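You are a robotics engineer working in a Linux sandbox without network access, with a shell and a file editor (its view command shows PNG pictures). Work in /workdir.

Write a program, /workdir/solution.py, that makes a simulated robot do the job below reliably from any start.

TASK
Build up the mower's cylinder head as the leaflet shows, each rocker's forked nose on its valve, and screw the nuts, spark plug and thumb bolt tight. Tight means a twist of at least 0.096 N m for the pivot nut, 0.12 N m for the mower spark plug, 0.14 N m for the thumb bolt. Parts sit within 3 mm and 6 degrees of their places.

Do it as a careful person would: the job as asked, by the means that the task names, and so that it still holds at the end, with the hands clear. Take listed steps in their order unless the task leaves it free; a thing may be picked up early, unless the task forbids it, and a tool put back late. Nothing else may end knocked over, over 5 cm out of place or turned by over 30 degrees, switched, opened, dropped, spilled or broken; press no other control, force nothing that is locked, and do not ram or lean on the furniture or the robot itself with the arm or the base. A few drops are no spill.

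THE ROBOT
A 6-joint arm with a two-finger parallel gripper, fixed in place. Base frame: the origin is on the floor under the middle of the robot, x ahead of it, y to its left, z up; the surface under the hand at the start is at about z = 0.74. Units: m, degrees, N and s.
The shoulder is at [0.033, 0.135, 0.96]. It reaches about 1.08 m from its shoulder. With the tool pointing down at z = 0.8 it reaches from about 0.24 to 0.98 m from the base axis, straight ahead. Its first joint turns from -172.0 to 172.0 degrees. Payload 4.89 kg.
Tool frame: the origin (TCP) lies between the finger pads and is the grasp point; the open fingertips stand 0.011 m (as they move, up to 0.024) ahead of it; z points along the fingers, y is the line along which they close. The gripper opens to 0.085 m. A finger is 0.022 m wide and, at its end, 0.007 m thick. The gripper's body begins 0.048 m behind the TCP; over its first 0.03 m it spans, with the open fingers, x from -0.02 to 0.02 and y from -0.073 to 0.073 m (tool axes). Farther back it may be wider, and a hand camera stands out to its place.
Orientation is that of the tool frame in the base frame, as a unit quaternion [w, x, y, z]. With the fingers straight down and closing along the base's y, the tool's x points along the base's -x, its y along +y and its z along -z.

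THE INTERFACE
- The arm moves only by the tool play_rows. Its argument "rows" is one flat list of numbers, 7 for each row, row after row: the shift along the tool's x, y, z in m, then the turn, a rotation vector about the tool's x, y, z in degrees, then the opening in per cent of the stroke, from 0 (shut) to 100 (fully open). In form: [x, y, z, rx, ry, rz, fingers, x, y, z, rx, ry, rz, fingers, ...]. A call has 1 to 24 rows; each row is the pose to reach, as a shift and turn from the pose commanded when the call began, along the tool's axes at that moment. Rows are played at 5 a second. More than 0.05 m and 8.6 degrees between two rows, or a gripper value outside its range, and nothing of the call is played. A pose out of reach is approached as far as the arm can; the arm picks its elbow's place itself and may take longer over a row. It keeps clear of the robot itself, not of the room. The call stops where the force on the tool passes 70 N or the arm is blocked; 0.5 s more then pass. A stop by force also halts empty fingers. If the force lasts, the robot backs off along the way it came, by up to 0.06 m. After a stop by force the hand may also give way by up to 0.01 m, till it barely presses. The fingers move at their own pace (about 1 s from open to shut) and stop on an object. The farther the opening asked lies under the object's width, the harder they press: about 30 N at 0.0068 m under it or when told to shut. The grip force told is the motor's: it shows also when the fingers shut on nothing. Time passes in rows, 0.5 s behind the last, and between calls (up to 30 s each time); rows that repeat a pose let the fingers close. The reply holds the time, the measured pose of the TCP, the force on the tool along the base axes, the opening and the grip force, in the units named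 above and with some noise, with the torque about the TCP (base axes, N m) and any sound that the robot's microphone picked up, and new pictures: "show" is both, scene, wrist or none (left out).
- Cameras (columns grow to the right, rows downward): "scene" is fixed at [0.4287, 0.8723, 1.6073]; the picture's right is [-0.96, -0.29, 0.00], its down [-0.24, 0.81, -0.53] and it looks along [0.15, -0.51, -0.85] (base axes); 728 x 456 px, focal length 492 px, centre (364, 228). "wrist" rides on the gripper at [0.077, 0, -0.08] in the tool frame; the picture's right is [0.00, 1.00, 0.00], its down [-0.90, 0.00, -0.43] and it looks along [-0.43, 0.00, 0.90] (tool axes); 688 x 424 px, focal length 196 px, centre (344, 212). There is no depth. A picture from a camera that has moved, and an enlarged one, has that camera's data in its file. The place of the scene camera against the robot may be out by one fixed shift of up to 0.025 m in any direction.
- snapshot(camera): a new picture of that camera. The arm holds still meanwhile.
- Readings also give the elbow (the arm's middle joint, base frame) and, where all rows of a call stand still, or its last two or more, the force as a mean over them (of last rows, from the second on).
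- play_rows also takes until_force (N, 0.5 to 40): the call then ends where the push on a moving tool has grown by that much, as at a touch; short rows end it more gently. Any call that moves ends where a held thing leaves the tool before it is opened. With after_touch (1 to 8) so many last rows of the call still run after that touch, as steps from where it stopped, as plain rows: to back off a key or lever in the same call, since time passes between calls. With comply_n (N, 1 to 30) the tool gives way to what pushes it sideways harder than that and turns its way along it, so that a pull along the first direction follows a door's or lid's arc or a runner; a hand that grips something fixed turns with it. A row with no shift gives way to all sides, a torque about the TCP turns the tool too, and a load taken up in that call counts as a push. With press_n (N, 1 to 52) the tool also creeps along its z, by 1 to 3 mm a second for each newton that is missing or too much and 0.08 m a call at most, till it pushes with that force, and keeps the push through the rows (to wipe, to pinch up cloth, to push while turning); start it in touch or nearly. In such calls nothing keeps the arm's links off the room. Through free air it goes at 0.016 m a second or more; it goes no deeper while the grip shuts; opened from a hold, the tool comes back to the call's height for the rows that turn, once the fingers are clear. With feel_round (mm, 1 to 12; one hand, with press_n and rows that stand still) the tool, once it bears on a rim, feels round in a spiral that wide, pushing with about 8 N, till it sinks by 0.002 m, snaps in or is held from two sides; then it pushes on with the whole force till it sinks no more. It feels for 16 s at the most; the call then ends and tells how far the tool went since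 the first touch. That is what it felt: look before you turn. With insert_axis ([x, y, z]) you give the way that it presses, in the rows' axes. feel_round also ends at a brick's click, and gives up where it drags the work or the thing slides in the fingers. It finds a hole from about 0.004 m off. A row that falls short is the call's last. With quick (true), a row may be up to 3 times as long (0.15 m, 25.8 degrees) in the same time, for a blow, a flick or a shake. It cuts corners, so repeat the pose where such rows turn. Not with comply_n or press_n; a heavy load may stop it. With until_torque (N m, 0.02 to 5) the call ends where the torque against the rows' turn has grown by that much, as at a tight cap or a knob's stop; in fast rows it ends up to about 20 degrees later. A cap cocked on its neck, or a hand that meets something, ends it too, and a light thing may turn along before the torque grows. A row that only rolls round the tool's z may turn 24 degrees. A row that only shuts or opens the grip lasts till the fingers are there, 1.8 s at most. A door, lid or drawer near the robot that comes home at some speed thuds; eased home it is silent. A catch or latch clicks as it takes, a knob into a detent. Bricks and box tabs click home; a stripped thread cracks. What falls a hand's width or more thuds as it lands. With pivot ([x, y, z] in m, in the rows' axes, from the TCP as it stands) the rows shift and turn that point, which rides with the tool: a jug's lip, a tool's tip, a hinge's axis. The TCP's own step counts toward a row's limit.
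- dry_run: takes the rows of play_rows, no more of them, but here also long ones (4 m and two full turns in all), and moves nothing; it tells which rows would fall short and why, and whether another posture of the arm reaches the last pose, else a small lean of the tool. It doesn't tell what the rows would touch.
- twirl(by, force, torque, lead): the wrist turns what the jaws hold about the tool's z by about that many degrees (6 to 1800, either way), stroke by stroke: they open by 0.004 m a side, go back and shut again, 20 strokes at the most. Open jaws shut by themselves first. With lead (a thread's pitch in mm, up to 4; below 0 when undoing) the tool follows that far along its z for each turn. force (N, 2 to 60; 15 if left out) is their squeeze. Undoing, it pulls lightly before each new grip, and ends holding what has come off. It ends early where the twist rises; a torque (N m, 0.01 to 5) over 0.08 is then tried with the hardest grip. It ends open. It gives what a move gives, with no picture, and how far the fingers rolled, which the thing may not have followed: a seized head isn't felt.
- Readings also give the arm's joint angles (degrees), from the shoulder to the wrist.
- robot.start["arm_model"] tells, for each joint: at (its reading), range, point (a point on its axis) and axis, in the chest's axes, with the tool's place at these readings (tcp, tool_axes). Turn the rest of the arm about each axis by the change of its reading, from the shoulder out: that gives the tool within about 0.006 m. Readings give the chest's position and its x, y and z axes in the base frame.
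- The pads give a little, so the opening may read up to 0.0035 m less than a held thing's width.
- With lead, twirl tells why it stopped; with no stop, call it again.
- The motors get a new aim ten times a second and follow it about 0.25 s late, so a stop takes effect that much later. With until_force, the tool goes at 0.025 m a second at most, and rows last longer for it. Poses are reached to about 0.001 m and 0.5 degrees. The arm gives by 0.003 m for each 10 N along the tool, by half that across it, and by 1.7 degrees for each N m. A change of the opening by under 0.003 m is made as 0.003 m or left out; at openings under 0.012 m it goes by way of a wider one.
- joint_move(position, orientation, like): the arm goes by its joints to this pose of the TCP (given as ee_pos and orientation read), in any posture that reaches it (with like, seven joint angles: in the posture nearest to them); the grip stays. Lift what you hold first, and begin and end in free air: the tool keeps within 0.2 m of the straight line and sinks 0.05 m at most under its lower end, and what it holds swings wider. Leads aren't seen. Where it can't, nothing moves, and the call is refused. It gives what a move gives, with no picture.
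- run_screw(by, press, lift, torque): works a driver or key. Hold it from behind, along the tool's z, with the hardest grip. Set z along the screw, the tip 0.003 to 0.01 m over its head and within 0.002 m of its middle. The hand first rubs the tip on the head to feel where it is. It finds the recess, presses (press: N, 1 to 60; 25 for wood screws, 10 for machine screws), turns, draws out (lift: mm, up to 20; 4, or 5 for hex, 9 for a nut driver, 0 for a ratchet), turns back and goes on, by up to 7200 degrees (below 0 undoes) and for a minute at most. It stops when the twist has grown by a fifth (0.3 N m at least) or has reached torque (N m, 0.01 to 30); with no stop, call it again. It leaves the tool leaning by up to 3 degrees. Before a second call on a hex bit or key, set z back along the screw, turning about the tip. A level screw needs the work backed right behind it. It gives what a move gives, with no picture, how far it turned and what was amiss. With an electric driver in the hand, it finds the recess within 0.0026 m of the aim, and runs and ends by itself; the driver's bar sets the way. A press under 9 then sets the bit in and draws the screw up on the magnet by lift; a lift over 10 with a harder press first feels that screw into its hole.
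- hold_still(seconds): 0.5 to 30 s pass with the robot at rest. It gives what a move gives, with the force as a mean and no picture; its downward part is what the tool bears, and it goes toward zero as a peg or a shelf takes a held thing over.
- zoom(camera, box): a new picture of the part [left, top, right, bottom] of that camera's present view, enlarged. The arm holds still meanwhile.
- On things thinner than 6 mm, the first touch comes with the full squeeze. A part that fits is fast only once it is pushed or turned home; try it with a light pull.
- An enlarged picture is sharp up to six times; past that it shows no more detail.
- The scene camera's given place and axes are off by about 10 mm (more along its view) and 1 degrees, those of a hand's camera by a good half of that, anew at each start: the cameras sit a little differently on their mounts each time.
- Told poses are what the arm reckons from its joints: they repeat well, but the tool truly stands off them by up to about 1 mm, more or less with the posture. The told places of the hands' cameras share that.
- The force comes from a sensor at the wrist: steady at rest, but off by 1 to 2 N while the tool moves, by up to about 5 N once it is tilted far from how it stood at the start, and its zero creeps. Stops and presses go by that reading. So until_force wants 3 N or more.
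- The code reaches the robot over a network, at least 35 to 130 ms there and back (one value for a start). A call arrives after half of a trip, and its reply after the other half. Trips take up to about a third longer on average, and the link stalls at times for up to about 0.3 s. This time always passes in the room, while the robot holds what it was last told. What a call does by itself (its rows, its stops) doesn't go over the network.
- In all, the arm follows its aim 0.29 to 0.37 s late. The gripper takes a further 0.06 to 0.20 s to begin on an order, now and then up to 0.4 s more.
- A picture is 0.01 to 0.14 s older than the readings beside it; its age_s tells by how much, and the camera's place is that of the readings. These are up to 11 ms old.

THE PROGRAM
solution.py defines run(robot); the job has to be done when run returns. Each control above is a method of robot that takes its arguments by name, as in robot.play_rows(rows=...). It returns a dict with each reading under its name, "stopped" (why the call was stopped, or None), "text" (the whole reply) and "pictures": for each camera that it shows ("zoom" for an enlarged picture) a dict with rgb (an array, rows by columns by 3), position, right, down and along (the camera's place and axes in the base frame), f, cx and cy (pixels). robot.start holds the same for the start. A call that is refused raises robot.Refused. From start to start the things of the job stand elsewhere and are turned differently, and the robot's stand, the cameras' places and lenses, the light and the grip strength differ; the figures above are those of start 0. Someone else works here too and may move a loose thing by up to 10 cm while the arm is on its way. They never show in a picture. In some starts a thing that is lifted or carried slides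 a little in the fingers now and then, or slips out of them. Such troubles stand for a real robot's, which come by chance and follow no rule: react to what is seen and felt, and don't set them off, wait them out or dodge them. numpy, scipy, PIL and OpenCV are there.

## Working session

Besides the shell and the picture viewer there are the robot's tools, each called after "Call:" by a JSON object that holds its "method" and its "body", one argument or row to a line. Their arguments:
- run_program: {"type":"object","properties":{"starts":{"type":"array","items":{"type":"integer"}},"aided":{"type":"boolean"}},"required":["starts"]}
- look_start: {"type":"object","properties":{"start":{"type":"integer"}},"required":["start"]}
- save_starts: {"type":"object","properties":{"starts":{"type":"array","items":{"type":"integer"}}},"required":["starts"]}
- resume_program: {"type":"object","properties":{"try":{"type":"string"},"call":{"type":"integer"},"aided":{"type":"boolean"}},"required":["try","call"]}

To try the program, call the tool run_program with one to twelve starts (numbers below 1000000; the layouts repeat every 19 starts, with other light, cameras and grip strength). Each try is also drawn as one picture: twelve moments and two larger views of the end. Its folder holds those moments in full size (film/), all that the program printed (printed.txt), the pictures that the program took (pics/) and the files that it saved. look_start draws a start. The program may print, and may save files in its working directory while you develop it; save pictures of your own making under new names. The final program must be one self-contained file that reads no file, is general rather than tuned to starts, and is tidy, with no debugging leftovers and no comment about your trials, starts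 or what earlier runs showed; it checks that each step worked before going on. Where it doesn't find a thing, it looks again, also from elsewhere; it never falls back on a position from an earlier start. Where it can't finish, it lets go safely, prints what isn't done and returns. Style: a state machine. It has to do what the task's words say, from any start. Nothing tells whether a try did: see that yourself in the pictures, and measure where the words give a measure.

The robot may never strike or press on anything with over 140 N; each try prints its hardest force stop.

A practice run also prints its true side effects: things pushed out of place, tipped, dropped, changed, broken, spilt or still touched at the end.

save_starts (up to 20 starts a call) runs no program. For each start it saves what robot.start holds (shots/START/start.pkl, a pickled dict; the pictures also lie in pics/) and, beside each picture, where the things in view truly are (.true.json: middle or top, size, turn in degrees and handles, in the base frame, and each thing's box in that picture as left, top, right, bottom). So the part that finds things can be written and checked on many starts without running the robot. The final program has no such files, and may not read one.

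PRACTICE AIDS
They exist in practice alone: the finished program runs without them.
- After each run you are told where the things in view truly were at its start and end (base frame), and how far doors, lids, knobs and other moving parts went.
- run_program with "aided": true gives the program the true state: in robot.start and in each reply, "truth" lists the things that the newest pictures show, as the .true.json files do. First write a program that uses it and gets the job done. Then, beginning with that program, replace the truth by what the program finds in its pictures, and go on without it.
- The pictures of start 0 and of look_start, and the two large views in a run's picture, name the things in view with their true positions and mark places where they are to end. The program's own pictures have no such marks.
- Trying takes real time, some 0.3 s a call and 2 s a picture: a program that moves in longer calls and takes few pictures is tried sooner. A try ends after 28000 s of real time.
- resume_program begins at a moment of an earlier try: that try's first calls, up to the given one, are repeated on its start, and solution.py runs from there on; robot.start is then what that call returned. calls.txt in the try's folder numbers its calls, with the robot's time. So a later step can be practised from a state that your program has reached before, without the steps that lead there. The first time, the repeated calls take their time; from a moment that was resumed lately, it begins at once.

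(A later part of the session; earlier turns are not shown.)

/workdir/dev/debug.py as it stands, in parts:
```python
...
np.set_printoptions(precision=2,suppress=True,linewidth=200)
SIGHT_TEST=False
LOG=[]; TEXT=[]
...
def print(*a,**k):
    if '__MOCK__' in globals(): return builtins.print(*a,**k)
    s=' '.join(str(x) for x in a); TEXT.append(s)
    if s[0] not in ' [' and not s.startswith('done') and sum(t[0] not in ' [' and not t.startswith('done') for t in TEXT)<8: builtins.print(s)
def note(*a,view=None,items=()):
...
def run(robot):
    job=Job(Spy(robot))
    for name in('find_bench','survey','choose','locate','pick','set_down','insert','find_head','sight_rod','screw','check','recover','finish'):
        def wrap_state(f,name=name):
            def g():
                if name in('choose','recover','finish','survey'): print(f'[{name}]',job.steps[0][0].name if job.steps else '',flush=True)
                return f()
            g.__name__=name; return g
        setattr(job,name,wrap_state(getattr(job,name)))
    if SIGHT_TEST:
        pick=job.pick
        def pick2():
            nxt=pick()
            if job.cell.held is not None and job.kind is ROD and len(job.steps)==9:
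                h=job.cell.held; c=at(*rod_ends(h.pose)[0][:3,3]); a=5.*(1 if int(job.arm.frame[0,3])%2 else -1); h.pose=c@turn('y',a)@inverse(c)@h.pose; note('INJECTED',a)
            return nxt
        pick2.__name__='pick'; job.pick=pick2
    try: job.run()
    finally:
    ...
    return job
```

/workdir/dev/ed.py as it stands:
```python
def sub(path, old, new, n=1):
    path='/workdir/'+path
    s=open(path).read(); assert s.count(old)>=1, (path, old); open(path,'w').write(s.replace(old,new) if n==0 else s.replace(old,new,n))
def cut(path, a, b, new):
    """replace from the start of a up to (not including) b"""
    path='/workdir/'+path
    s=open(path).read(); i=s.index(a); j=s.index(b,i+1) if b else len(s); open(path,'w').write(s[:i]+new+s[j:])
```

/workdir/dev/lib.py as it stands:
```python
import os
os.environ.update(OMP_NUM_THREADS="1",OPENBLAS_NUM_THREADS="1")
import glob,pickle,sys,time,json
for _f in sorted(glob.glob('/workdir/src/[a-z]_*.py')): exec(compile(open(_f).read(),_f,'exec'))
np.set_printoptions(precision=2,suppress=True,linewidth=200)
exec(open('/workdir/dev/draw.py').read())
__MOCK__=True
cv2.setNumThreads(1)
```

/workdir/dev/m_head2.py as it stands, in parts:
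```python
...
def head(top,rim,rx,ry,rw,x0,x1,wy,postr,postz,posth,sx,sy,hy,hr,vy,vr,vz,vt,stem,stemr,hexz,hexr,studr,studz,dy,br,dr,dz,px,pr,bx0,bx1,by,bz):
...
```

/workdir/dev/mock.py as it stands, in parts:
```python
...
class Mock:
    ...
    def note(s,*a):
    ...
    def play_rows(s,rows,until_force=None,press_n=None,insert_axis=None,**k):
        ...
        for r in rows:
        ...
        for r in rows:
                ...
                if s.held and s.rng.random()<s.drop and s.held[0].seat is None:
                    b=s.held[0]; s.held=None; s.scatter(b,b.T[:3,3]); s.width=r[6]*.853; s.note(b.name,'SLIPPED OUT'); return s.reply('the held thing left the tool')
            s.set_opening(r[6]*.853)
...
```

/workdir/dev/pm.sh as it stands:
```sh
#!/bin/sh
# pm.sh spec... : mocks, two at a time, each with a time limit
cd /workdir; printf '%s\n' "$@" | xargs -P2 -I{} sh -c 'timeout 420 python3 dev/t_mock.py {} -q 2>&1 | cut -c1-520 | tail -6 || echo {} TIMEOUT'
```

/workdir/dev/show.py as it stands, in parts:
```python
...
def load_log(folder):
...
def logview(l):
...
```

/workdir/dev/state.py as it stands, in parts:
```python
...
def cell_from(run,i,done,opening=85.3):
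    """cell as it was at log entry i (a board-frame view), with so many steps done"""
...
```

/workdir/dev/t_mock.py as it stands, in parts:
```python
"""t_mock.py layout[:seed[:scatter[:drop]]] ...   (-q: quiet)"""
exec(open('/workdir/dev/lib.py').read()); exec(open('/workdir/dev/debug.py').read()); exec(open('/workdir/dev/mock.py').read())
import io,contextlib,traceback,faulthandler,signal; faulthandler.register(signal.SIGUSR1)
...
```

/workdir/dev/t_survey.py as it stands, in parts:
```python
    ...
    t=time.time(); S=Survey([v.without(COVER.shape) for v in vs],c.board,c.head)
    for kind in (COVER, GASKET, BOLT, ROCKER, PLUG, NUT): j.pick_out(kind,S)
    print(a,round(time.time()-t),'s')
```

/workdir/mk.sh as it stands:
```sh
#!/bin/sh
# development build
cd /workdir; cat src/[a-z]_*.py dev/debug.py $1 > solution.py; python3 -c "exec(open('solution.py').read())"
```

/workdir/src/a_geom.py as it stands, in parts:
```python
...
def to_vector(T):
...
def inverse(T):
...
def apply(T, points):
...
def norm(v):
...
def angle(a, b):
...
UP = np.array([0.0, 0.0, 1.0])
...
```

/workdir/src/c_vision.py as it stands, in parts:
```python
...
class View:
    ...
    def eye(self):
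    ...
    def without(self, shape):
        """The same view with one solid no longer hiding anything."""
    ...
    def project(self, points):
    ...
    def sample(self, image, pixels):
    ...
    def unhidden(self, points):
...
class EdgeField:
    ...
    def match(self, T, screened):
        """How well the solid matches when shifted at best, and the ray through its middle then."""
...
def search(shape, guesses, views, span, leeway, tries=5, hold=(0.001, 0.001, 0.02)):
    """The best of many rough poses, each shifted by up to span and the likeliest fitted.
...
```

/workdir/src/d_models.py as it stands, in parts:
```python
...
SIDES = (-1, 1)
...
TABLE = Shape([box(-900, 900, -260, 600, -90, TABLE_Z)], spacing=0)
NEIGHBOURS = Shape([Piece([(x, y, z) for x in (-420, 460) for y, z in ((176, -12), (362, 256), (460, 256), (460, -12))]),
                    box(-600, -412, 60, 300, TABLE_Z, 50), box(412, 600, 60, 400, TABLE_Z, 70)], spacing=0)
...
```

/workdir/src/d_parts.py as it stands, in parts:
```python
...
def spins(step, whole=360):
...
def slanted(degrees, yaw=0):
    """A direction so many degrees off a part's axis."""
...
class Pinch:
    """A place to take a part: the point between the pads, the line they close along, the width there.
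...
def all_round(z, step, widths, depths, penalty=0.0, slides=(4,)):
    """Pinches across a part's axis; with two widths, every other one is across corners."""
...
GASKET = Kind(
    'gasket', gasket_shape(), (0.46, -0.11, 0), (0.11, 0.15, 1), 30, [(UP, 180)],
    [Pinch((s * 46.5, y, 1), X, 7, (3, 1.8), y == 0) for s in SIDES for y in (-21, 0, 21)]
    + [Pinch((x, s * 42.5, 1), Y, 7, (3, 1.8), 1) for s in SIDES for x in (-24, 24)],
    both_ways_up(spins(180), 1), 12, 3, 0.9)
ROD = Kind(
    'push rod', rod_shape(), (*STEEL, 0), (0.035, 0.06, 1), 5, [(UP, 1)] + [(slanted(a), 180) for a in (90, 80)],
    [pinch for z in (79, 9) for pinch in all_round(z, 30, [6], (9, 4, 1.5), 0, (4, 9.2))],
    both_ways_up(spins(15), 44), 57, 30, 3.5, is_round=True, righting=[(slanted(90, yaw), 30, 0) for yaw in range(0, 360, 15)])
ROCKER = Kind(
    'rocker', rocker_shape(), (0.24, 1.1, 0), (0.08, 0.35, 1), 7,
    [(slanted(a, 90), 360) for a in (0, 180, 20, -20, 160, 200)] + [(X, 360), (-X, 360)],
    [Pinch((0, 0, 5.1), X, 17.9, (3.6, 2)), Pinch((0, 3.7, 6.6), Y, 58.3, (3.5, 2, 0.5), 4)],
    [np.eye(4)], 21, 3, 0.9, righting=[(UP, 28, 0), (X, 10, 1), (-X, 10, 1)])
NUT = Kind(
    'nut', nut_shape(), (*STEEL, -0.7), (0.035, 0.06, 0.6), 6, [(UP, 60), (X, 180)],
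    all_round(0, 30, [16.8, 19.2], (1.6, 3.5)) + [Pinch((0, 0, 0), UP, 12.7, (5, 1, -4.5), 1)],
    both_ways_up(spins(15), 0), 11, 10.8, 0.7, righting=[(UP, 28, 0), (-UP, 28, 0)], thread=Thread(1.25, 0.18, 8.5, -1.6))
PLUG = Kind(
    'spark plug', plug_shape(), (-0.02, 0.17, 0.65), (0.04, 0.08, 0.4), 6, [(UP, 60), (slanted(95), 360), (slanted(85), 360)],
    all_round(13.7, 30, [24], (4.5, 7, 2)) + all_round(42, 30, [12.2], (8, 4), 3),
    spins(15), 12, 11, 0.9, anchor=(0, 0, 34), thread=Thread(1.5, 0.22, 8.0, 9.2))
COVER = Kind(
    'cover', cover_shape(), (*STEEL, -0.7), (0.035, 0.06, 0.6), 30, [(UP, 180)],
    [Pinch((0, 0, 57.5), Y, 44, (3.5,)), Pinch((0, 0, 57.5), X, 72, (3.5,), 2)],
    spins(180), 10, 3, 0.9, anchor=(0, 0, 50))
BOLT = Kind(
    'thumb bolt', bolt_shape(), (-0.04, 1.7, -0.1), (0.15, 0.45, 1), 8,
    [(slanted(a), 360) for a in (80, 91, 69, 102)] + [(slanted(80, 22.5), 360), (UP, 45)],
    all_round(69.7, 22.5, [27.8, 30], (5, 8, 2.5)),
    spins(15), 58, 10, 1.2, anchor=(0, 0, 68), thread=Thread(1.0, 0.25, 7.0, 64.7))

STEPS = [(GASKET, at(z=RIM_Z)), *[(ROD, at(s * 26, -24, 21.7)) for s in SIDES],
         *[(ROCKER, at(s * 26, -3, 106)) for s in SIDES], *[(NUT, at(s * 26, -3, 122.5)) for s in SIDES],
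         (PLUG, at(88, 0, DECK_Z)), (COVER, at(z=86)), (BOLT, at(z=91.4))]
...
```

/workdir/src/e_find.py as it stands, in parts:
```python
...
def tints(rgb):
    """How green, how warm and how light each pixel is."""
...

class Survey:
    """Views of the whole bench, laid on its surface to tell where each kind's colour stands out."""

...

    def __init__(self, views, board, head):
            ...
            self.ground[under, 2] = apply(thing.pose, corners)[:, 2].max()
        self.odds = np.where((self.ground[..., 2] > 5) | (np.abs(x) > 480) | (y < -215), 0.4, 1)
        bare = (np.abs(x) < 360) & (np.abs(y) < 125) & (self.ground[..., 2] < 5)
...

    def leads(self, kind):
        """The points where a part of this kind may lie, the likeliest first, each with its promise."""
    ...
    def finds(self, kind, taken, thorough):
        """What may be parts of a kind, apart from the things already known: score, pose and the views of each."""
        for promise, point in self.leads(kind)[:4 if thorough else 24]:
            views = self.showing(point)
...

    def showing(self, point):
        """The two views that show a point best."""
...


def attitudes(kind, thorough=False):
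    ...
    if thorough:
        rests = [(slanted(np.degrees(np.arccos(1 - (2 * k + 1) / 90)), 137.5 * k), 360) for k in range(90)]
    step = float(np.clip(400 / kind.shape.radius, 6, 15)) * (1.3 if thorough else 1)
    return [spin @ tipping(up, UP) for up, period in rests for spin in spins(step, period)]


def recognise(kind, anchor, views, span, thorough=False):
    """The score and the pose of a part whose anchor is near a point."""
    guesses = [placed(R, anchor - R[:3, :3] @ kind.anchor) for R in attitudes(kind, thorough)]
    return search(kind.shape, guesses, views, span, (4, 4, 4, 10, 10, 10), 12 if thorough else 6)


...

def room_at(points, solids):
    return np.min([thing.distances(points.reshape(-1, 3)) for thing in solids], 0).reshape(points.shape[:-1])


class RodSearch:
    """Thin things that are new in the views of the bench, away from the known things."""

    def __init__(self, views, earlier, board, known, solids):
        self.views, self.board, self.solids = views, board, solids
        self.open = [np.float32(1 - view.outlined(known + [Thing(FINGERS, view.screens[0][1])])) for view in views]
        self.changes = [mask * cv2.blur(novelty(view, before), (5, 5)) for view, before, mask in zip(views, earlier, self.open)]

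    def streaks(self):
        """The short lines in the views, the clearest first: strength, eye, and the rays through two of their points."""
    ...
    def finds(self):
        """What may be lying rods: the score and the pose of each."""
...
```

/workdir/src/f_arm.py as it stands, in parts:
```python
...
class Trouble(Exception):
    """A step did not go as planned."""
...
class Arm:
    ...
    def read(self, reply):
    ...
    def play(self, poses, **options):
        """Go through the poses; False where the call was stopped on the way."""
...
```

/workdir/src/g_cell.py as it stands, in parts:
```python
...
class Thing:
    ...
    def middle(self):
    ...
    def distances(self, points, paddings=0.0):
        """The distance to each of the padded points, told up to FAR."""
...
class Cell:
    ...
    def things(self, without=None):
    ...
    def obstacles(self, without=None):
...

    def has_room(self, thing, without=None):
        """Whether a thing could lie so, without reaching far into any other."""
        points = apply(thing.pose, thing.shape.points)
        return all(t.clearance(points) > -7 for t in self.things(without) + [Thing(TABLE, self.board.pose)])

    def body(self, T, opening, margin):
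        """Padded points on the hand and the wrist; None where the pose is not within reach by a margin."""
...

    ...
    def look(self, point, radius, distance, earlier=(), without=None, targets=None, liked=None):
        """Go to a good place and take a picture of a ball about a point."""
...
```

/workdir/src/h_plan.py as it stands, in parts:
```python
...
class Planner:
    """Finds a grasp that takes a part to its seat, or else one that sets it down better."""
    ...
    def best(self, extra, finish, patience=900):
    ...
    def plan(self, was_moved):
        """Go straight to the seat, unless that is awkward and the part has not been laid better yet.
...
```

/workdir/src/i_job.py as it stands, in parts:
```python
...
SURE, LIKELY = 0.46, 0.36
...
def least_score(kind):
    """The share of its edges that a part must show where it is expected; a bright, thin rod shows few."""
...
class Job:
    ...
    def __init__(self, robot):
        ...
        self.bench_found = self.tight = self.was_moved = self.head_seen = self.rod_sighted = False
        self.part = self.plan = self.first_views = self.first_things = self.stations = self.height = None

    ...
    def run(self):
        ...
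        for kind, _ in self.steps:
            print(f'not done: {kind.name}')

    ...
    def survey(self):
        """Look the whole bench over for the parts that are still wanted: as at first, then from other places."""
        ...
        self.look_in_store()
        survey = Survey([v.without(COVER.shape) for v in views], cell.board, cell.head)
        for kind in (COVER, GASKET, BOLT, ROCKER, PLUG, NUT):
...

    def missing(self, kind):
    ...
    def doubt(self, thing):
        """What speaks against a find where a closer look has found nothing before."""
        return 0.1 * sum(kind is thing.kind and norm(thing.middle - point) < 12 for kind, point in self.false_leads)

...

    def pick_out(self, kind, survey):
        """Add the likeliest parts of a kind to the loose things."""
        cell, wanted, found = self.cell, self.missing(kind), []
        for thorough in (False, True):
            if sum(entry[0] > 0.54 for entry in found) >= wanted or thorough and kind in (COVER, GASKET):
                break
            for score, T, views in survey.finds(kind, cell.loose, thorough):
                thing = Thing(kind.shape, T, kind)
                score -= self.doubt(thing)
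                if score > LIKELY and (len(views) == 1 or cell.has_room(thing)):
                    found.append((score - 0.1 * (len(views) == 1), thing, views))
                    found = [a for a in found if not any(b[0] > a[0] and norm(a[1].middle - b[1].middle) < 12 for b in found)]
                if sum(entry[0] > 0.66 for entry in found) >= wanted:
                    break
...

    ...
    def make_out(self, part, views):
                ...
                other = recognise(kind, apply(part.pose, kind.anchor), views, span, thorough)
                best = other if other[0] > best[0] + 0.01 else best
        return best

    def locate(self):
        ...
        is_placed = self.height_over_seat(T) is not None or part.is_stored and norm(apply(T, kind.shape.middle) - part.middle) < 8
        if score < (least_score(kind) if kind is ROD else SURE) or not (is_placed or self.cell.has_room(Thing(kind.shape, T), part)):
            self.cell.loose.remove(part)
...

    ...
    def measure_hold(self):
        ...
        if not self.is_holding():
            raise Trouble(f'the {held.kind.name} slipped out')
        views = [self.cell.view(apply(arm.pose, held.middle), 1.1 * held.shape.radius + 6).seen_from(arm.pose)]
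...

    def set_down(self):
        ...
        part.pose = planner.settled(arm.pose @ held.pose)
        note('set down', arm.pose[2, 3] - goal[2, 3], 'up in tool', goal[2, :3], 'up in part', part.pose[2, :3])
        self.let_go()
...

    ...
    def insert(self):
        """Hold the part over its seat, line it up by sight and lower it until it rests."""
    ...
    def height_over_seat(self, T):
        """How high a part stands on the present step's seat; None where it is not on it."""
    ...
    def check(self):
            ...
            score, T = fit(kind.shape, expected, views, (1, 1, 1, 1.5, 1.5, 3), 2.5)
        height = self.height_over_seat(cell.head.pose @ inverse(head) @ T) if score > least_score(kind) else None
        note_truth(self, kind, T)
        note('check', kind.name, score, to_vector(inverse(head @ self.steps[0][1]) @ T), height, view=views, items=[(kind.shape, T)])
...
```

View /workdir/v/a.png

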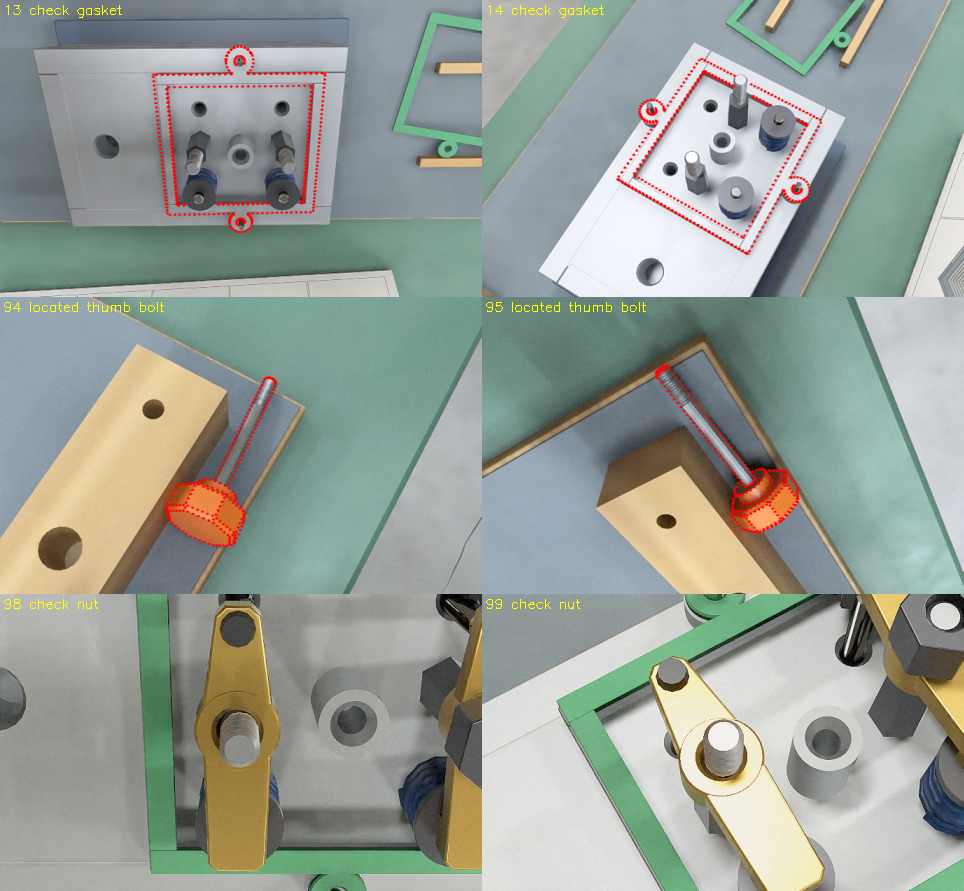

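```bash
cd /workdir && python3 dev/show.py runs/015_start74 100,101,102,103,110,111,112,113 4 0.66 raw; tail -5 runs/015_start74/printed.txt | cut -c1-600; ls runs/015_start74/pics | tail -3; grep -n "slipped\|left the tool" -A3 runs/015_start74/calls.txt | cut -c1-200 | head
```

```text
insert: the arm was stopped on its way
locate: the nut is not where it was
locate: the nut is not where it was
locate: the nut is not where it was
locate: the nut is not where it was
789_zoom.png
792_zoom.json
792_zoom.png
```

View /workdir/v/a.png

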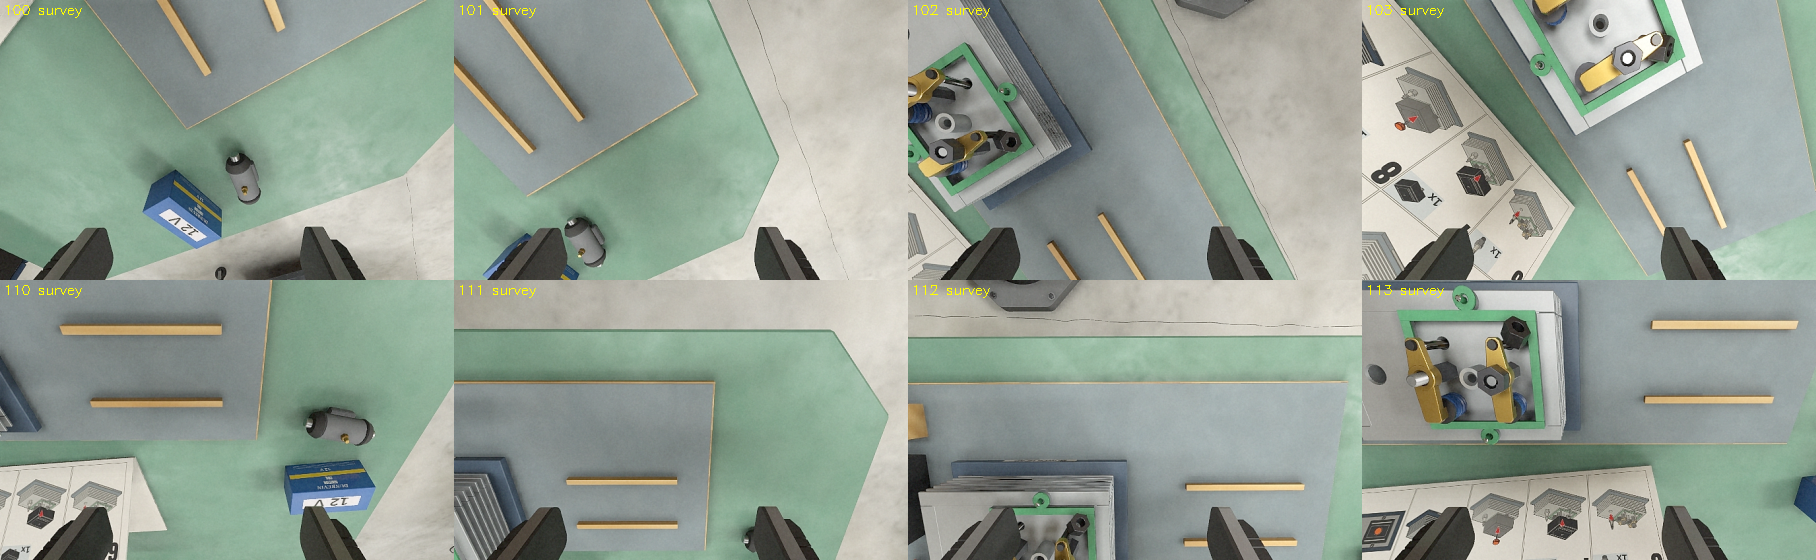

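```bash
cd /workdir && cat > /tmp/t.py <<'EOF'
exec(open('/workdir/dev/state.py').read())
run='015_start74'; L=load_log('/workdir/runs/'+run)
for k in (2,3):
    idx=[i for i,l in enumerate(L) if l['tag'].startswith('survey')][8*k:8*k+8]; c,_=cell_from(run,idx[0],6); vs=[logview(L[i]) for i in idx]
    S=Survey([v.without(COVER.shape) for v in vs],c.board,c.head); N=apply(c.head.pose,(-42,-33,88))
    for n,(p,pt) in enumerate(S.leads(NUT)[:24]):
        v=S.showing(pt)
        if n<7 or norm(pt-N)<25:
            r=[recognise(NUT,pt,v,10,th) if v else (0,np.eye(4)) for th in ((False,True) if norm(pt-N)<25 else (False,))]
            print(k,n,round(p,3),apply(inverse(c.head.pose),pt).round(),len(v),[(round(sc,2),apply(inverse(c.head.pose)@T,NUT.anchor).round().tolist(),round(angle(T[:3,2],UP)),c.has_room(Thing(NUT.shape,T))) for sc,T in r])
    for v,t in zip(vs,S.tints):
        if v.unhidden(N[None]+5*UP)[0]: print('   tint',v.sample(cv2.blur(t,(7,7)),v.project(N[None])))
EOF
python3 /tmp/t.py; grep -h " check " runs/01[345]_*/notes.txt | grep -v None | sed 's/ *\. check //; s/ \[.*//' | awk '{s=$NF; $NF=""; if(!($0 in m)||s<m[$0])m[$0]=s; n[$0]++; t[$0]+=s} END{for(k in m)print k,"min",m[k],"mean",t[k]/n[k],n[k]}'
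```

```text
2 0 0.197 [-247.  -95.    7.] 2 [(0.78, [-248.0, -96.0, 6.0], 1, True)]
2 1 0.167 [-447.   64.   -5.] 1 [(0.5, [-445.0, 73.0, -5.0], 72, True)]
2 2 0.16 [248.   8.   8.] 2 [(0.26, [245.0, 6.0, -5.0], 88, True)]
2 3 0.136 [183.   8.   8.] 2 [(0.42, [186.0, 5.0, 27.0], 100, False)]
2 4 0.133 [-440.   87.   -5.] 1 [(0.4, [-428.0, 85.0, -3.0], 89, True)]
2 5 0.132 [185. -65.   8.] 2 [(0.4, [189.0, -69.0, 23.0], 103, False)]
2 6 0.129 [245. -67.   8.] 2 [(0.36, [241.0, -65.0, 3.0], 101, False)]
   tint [[ 0.08  0.09 -0.5 ]]
   tint [[-0.01  0.07  0.33]]
   tint [[ 0.37 -0.03 -0.45]]
3 0 0.181 [218. -95.   8.] 2 [(0.18, [222.0, -89.0, 3.0], 92, True)]
3 1 0.176 [-450.   64.   -5.] 2 [(0.35, [-438.0, 59.0, 9.0], 12, True)]
3 2 0.176 [198. -95.   8.] 2 [(0.31, [188.0, -95.0, -4.0], 94, True)]
3 3 0.173 [-440.   79.   -5.] 2 [(0.39, [-450.0, 88.0, -20.0], 73, False)]
3 4 0.171 [275. -32.   8.] 2 [(0.42, [269.0, -39.0, 6.0], 81, True)]
3 5 0.165 [268.   3.   8.] 2 [(0.34, [266.0, 6.0, 11.0], 9, False)]
3 6 0.16 [170. -32.   8.] 2 [(0.53, [175.0, -35.0, 14.0], 82, True)]
   tint [[-0.03  0.15 -1.46]]
   tint [[ 0.01  0.17 -0.95]]
push rod  min 0.48 mean 0.602979 47
gasket  min 0.46 mean 0.746667 24
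cover  min 0.78 mean 0.811429 21
nut  min 0.51 mean 0.681395 43
thumb bolt  min 0.6 mean 0.7425 36
rocker  min 0.56 mean 0.644348 46
spark plug  min 0.58 mean 0.650476 21
```

```bash
cd /workdir && cat > /tmp/e.py <<'EOF'
exec(open('/workdir/dev/ed.py').read())
# leads
sub('src/e_find.py',"self.odds = np.where((self.ground[..., 2] > 5) | (np.abs(x) > 480) | (y < -215), 0.4, 1)","self.odds = np.where((abs(self.ground[..., 2] - 30) < 25) | (np.abs(x) > 480) | (y < -215), 0.4, 1)")
cut('src/e_find.py',"        for promise, point in self.leads(kind)[:4 if thorough else 24]:","    def showing(self, point):",'''        leads = [(promise, point) for promise, point in self.leads(kind) if room_at(point[None], taken)[0] > 4 and self.showing(point)]
        for promise, point in leads[:4 if thorough else 16]:
            views = self.showing(point)
            score, T = recognise(kind, point, views, 20 if kind is ROCKER else kind.spot + 4, thorough)
            yield score * min(1.0, 0.55 + 3.5 * promise), T, views

''')
cut('src/e_find.py','def room_at(','class RodSearch','')
sub('src/e_find.py','class Survey:','''def room_at(points, solids):
    """The distance from each point to the nearest of some things."""
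    return np.min([thing.distances(points.reshape(-1, 3)) for thing in solids], 0).reshape(points.shape[:-1])


def is_green(T, views):
    """Whether a gasket's colour shows in a pose; the bare rim of the head has the same outline."""
    points = apply(T, [(x, y, 1) for s in SIDES for k in range(-36, 37, 6) for x, y in ((k, s * 42.5), (s * 46.5, k))])
    greens = np.concatenate([v.sample(tints(v.soft), v.project(points))[v.unhidden(points + 2 * UP), 0] for v in views])
    return np.sum(greens > 0.2) > 0.6 * len(greens)


class Survey:''')
sub('src/e_find.py','''    return search(kind.shape, guesses, views, span, (4, 4, 4, 10, 10, 10), 12 if thorough else 6)
''','''    return search(kind.shape, guesses, views, span, (4, 4, 4, 10, 10, 10), 12 if thorough else 6)
''')
sub('src/e_find.py','''        rests = [(slanted(np.degrees(np.arccos(1 - (2 * k + 1) / 90)), 137.5 * k), 360) for k in range(90)]
''','''        count = 20 if kind is GASKET else 90
        rests = [(slanted(np.degrees(np.arccos(1 - (2 * k + 1) / 90)), 137.5 * k), 180 if kind is GASKET else 360) for k in range(count)]
''')
# job
cut('src/i_job.py',"        survey = Survey([v.without(COVER.shape) for v in views]","        self.first_things =",'''        sets = [views]
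        if self.first_things:
            sets.insert(0, [])
            for _ in range(3):
                sets[0].append(cell.look(apply(cell.head.pose, (15, 0, 90)), 100, 250, sets[0], cell.head))
            note('head survey', view=sets[0])
        surveys = [Survey([v.without(COVER.shape) for v in some], cell.board, cell.head) for some in sets]
        for kind in (COVER, GASKET, BOLT, ROCKER, PLUG, NUT):
            self.pick_out(kind, surveys)
''')
sub('src/i_job.py',"def pick_out(self, kind, survey):","def pick_out(self, kind, surveys):")
sub('src/i_job.py'," >= wanted or thorough and kind in (COVER, GASKET):"," >= wanted:")
sub('src/i_job.py',"for score, T, views in survey.finds(kind, cell.loose, thorough):","for score, T, views in itertools.chain(*(s.finds(kind, taken, thorough) for s in surveys)):")
sub('src/i_job.py',"        cell, wanted, found = self.cell, self.missing(kind), []\n","        cell, wanted, found = self.cell, self.missing(kind), []\n        taken = cell.things()[2:] + [Thing(NEIGHBOURS, cell.board.pose)]\n        taken = [t for t in taken if t.kind is not GASKET or t in cell.loose]\n")
sub('src/i_job.py',"norm(thing.middle - point) < 12 for kind, point in self.false_leads","norm(thing.middle - point) < 20 for kind, point in self.false_leads")
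sub('src/i_job.py',"""        height = self.height_over_seat(cell.head.pose @ inverse(head) @ T) if score > least_score(kind) else None
""","""        score *= kind is not GASKET or is_green(T, views)
        height = self.height_over_seat(cell.head.pose @ inverse(head) @ T) if score > LIKELY + 0.06 * (kind is not ROD) else None
""")
sub('src/i_job.py',"""                best = other if other[0] > best[0] + 0.01 else best
        return best
""","""                best = other if other[0] > best[0] + 0.01 else best
        return best[0] * (kind is not GASKET or is_green(best[1], views)), best[1]
""")
# more ways to hold
sub('src/d_parts.py',"[pinch for z in (79, 9) for pinch in all_round(z, 30, [6], (9, 4, 1.5), 0, (4, 9.2))],","[pinch for z in (79, 9) for pinch in all_round(z, 30, [6], (9, 4, 1.5), 0, (4, 9.2))] + all_round(44, 30, [6], (4, 1.5), 4, (18,)),")
sub('src/d_parts.py',"Pinch((0, 3.7, 6.6), Y, 58.3, (3.5, 2, 0.5), 4)],","Pinch((0, 3.7, 6.6), Y, 58.3, (3.5, 2, 0.5), 4),\n     Pinch((0, 23, 6.6), X, 13.3, (3, 1), 7, (8,)), Pinch((0, -21, 6.6), X, 10.5, (3, 1), 8)],")
sub('src/d_parts.py',"    all_round(69.7, 22.5, [27.8, 30], (5, 8, 2.5)),\n","    all_round(69.7, 22.5, [27.8, 30], (5, 8, 2.5)) + [Pinch((0, 0, 69.7), UP, 12.2, (-8.7,), 4, ())]\n    + all_round(44, 22.5, [5.8], (4, 2), 4, ()) + all_round(24, 22.5, [5.8], (3, 1.5), 5, ()),\n")
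sub('src/d_parts.py',"(0.035, 0.06, 0.6), 30, [(UP, 180)],","(0.035, 0.06, 0.6), 30,\n    [(UP, 180), (X, 360), (slanted(107, 90), 360), (slanted(73, 90), 360)],")
sub('src/d_parts.py',"spins(180), 10, 3, 0.9, anchor=(0, 0, 50))","spins(180), 10, 3, 0.9, anchor=(0, 0, 50), righting=[(UP, 20, 0)])")
sub('src/g_cell.py',"for t in self.things(without) + [Thing(TABLE, self.board.pose)])","for t in self.obstacles(without))")
sub('dev/t_survey.py',"j.pick_out(kind,S)","j.pick_out(kind,[S])")
EOF
python3 /tmp/e.py; sh mk.sh; cat > /tmp/t.py <<'EOF'
exec(open('/workdir/dev/state.py').read())
for run in sorted(glob.glob('/workdir/runs/01[345]_*')):
    L=load_log(run); out=[]
    for tag in ('check gasket','located gasket'):
        i=[i for i,l in enumerate(L) if l['tag'].startswith(tag)][0]; vs=[logview(L[i]),logview(L[i+1])]; T=L[i]['items'][0][1]
        points = apply(T, [(x, y, 1) for s in SIDES for k in range(-36, 37, 6) for x, y in ((k, s * 42.5), (s * 46.5, k))])
        g=np.concatenate([v.sample(tints(v.soft), v.project(points))[v.unhidden(points + 2 * UP), 0] for v in vs]); out+=[len(g),round(float(np.percentile(g,40)),2)]
    print(run[-2:],out,end='; ')
print()
c,L=cell_from('015_start71',105,9); T=L[105]['items'][0][1]; part=Thing(BOLT.shape,T,BOLT); c.loose=[part]; t=time.time()
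p=Planner(c,part,c.head.pose@STEPS[9][1]).plan(False); print(p.is_direct,p.opening,p.grasp.width,p.grasp.penalty,(T@p.grasp.tool)[2,:3],to_vector(p.askew),time.time()-t)
EOF
timeout 500 python3 /tmp/t.py; timeout 300 python3 dev/t_survey.py 015_start74:3:6 015_start74:4:6
```

```text
57 [100, 0.5, 104, 0.51]; 58 [101, 0.51, 104, 0.5]; 61 [95, 0.5, 104, 0.49]; 62 [95, 0.52, 104, 0.51]; 63 [94, 0.5, 104, 0.49]; 64 [92, 0.52, 104, 0.52]; 65 [94, 0.53, 104, 0.53]; 66 [94, 0.49, 104, 0.48]; 57 [95, 0.5, 104, 0.51]; 58 [100, 0.51, 104, 0.49]; 59 [100, 0.53, 104, 0.53]; 60 [95, 0.52, 104, 0.52]; 66 [95, 0.49, 104, 0.48]; 67 [102, 0.49, 104, 0.49]; 68 [94, 0.49, 104, 0.49]; 69 [95, 0.48, 104, 0.48]; 70 [95, 0.54, 104, 0.54]; 71 [92, 0.49, 104, 0.49]; 72 [95, 0.5, 104, 0.48]; 73 [94, 0.51, 104, 0.51]; 74 [95, 0.5, 104, 0.51]; 75 [99, 0.52, 104, 0.52]; 83 [93, 0.5, 104, 0.51]; 88 [97, -0.01, 104, 0.5]; 
False 26.2 12.2 4.0 [ 0.14 -0.17 -0.98] [0. 0. 0. 0. 0. 0.] 0.7181055545806885
  (extra look)
  . surveyed thumb bolt 0.63 [167.38 110.71   2.78] 78.75
  (extra look)
  . surveyed nut 0.62 [-30.42  36.22  87.32] 91.19
015_start74:3:6 27 s
  . surveyed thumb bolt 0.6 [167.57 111.36  10.67] 80.71
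  (extra look)
  . surveyed nut 0.52 [ 3.35 94.35 89.36] 73.35
015_start74:4:6 14 s
```

```bash
cd /workdir && cat > /tmp/e.py <<'EOF'
exec(open('/workdir/dev/ed.py').read())
sub('src/e_find.py',"np.sum(greens > 0.2)","np.sum(greens > 0.3)")
cut('src/g_cell.py',"    def has_room(","    def body(",'''    def has_room(self, thing, slack, without=None):
        """Whether a thing could lie so, reaching no farther than some slack into any other."""
        others, is_hollow = self.obstacles(without), thing.kind in (GASKET, COVER)
        edges = room_at(apply(thing.pose, thing.shape.points), others).min()
        return edges > -slack and (is_hollow or room_at(thing.middle[None], others)[0] > 5 - slack)

''')
sub('src/i_job.py',"cell.has_room(thing))","cell.has_room(thing, 7))")
sub('src/i_job.py',"self.cell.has_room(Thing(kind.shape, T), part)","self.cell.has_room(Thing(kind.shape, T, kind), 5, part)")
cut('dev/debug.py',"    if SIGHT_TEST:","    try: job.run()",'''    if DROPS:
        rng=np.random.default_rng(int(robot.start['pictures']['scene']['rgb'].sum())); arm=job.arm; play=arm.play; seen=set()
        def play2(poses,**o):
            n=len(job.steps)
            if job.cell.held is not None and len(poses)>6 and not o and n not in seen:
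                seen.add(n)
                if rng.random()<DROPS.get(job.kind.name,DROPS['else']):
                    k=int(rng.integers(1,len(poses)-2)); play(poses[:max(k-2,1)]); arm.opening=min(85,arm.width+16); play(poses[max(k-2,1):k+2])
                    print('  DROPPED',job.kind.name,apply(inverse(job.cell.head.pose)@arm.pose,job.cell.held.middle).round()); raise Trouble('test drop')
            return play(poses,**o)
        arm.play=play2
''')
sub('dev/debug.py',"SIGHT_TEST=False","DROPS={'else':.45,'cover':.8}")
sub('dev/debug.py',"if s[0] not in ' [' and not s.startswith('done') and sum(t[0] not in ' [' and not t.startswith('done') for t in TEXT)<8: builtins.print(s)","if s.startswith('not done') and sum(t.startswith('not done') for t in TEXT)<2: builtins.print(s)")
EOF
python3 /tmp/e.py; sh mk.sh; cat > dev/sum.py <<'EOF'
"""sum.py run-prefix : one short story per run"""
import glob,sys,re
for f in sorted(glob.glob(f'/workdir/runs/{sys.argv[1]}*/notes.txt')):
    out=[]
    for l in open(f):
        l=l.rstrip()
        if l.startswith('done:'): out.append('+'+l[6:].split()[-1])
        elif l.startswith('not done'): out.append('LEFT '+l[10:]); break
        elif 'DROPPED' in l: out.append('DROP'+re.sub(r'[ .]+',' ',l[l.index('['):]))
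        elif 'held thing left' in l: out.append('SLIP')
        elif l.startswith('[survey]'): out.append('S')
        elif 'set down' in l: out.append('sd')
        elif 'sighted' in l: out.append('sight')
        elif 'lowered' in l: out.append('v')
        elif re.match(r'[a-z_]+: ',l) and 'test drop' not in l and 'stopped on its way' not in l and 'slipped out' not in l: out.append('<'+l.split(': ',1)[1].replace('the ','')[:34]+'>')
    s=' '.join(out); s=re.sub(r'( <[^>]*> S)\1+',lambda m:m.group(1)+'*',s); s=re.sub(r'( S)\1\1+',' S*',s).replace(' v +',' +')
    print(f.split('/')[-2][9:],s[:900])
EOF
python3 dev/sum.py 015; timeout 400 python3 dev/t_mock.py 2:1 -q | cut -c1-400
```

```text
70 S v +gasket +rod +rod +rocker +rocker +nut sd +nut +plug +cover +bolt
71 S +gasket +rod +rod +rocker +rocker sd +nut +nut +plug +cover <fingers did not close on thumb bol> S <no way to take thumb bolt> S* <fingers did not close on thumb bol> S SLIP S LEFT thumb bolt
72 S +gasket +rod +rod +rocker +rocker sd +nut sd +nut +plug +cover sd +bolt
73 S +gasket +rod +rod +rocker +rocker +nut sd +nut +plug +cover sd +bolt
74 S +gasket +rod +rod +rocker v +rocker SLIP S sd +nut <nut is not where it was> S SLIP S <nut is not where it was> S* <nut is not where it was> LEFT nut
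75 S +gasket +rod +rod <rocker is not where it was> S +rocker +rocker sd +nut +nut +plug +cover +bolt
83 S +gasket +rod +rod +rocker <rocker is not where it was> S +rocker SLIP S SLIP S +nut +nut +plug v +cover sd +bolt
88 S SLIP +gasket +rod +rod +rocker +rocker sd +nut SLIP S +nut +plug +cover v +bolt
```

```bash
cd /workdir && sed -i 's/^DROPS=.*/DROPS={} if "__MOCK__" in globals() else {"else":.45,"cover":.8}/' dev/debug.py && sh mk.sh && sh dev/pm.sh 2:1 14:2
```

```text
2:1 ok [] 83s calls 291 pics 108 [] []
14:2 ok [] 95s calls 308 pics 111 [] []
```

```bash
cd /workdir && wc -l src/*.py dev/debug.py && cat mk.sh
```

```text
   199 src/a_geom.py
    50 src/b_kin.py
   216 src/c_vision.py
   134 src/d_models.py
    99 src/d_parts.py
   240 src/e_find.py
   106 src/f_arm.py
   180 src/g_cell.py
   211 src/h_plan.py
   581 src/i_job.py
    70 dev/debug.py
  2086 total
#!/bin/sh
# development build
cd /workdir; cat src/[a-z]_*.py dev/debug.py $1 > solution.py; python3 -c "exec(open('solution.py').read())"
```

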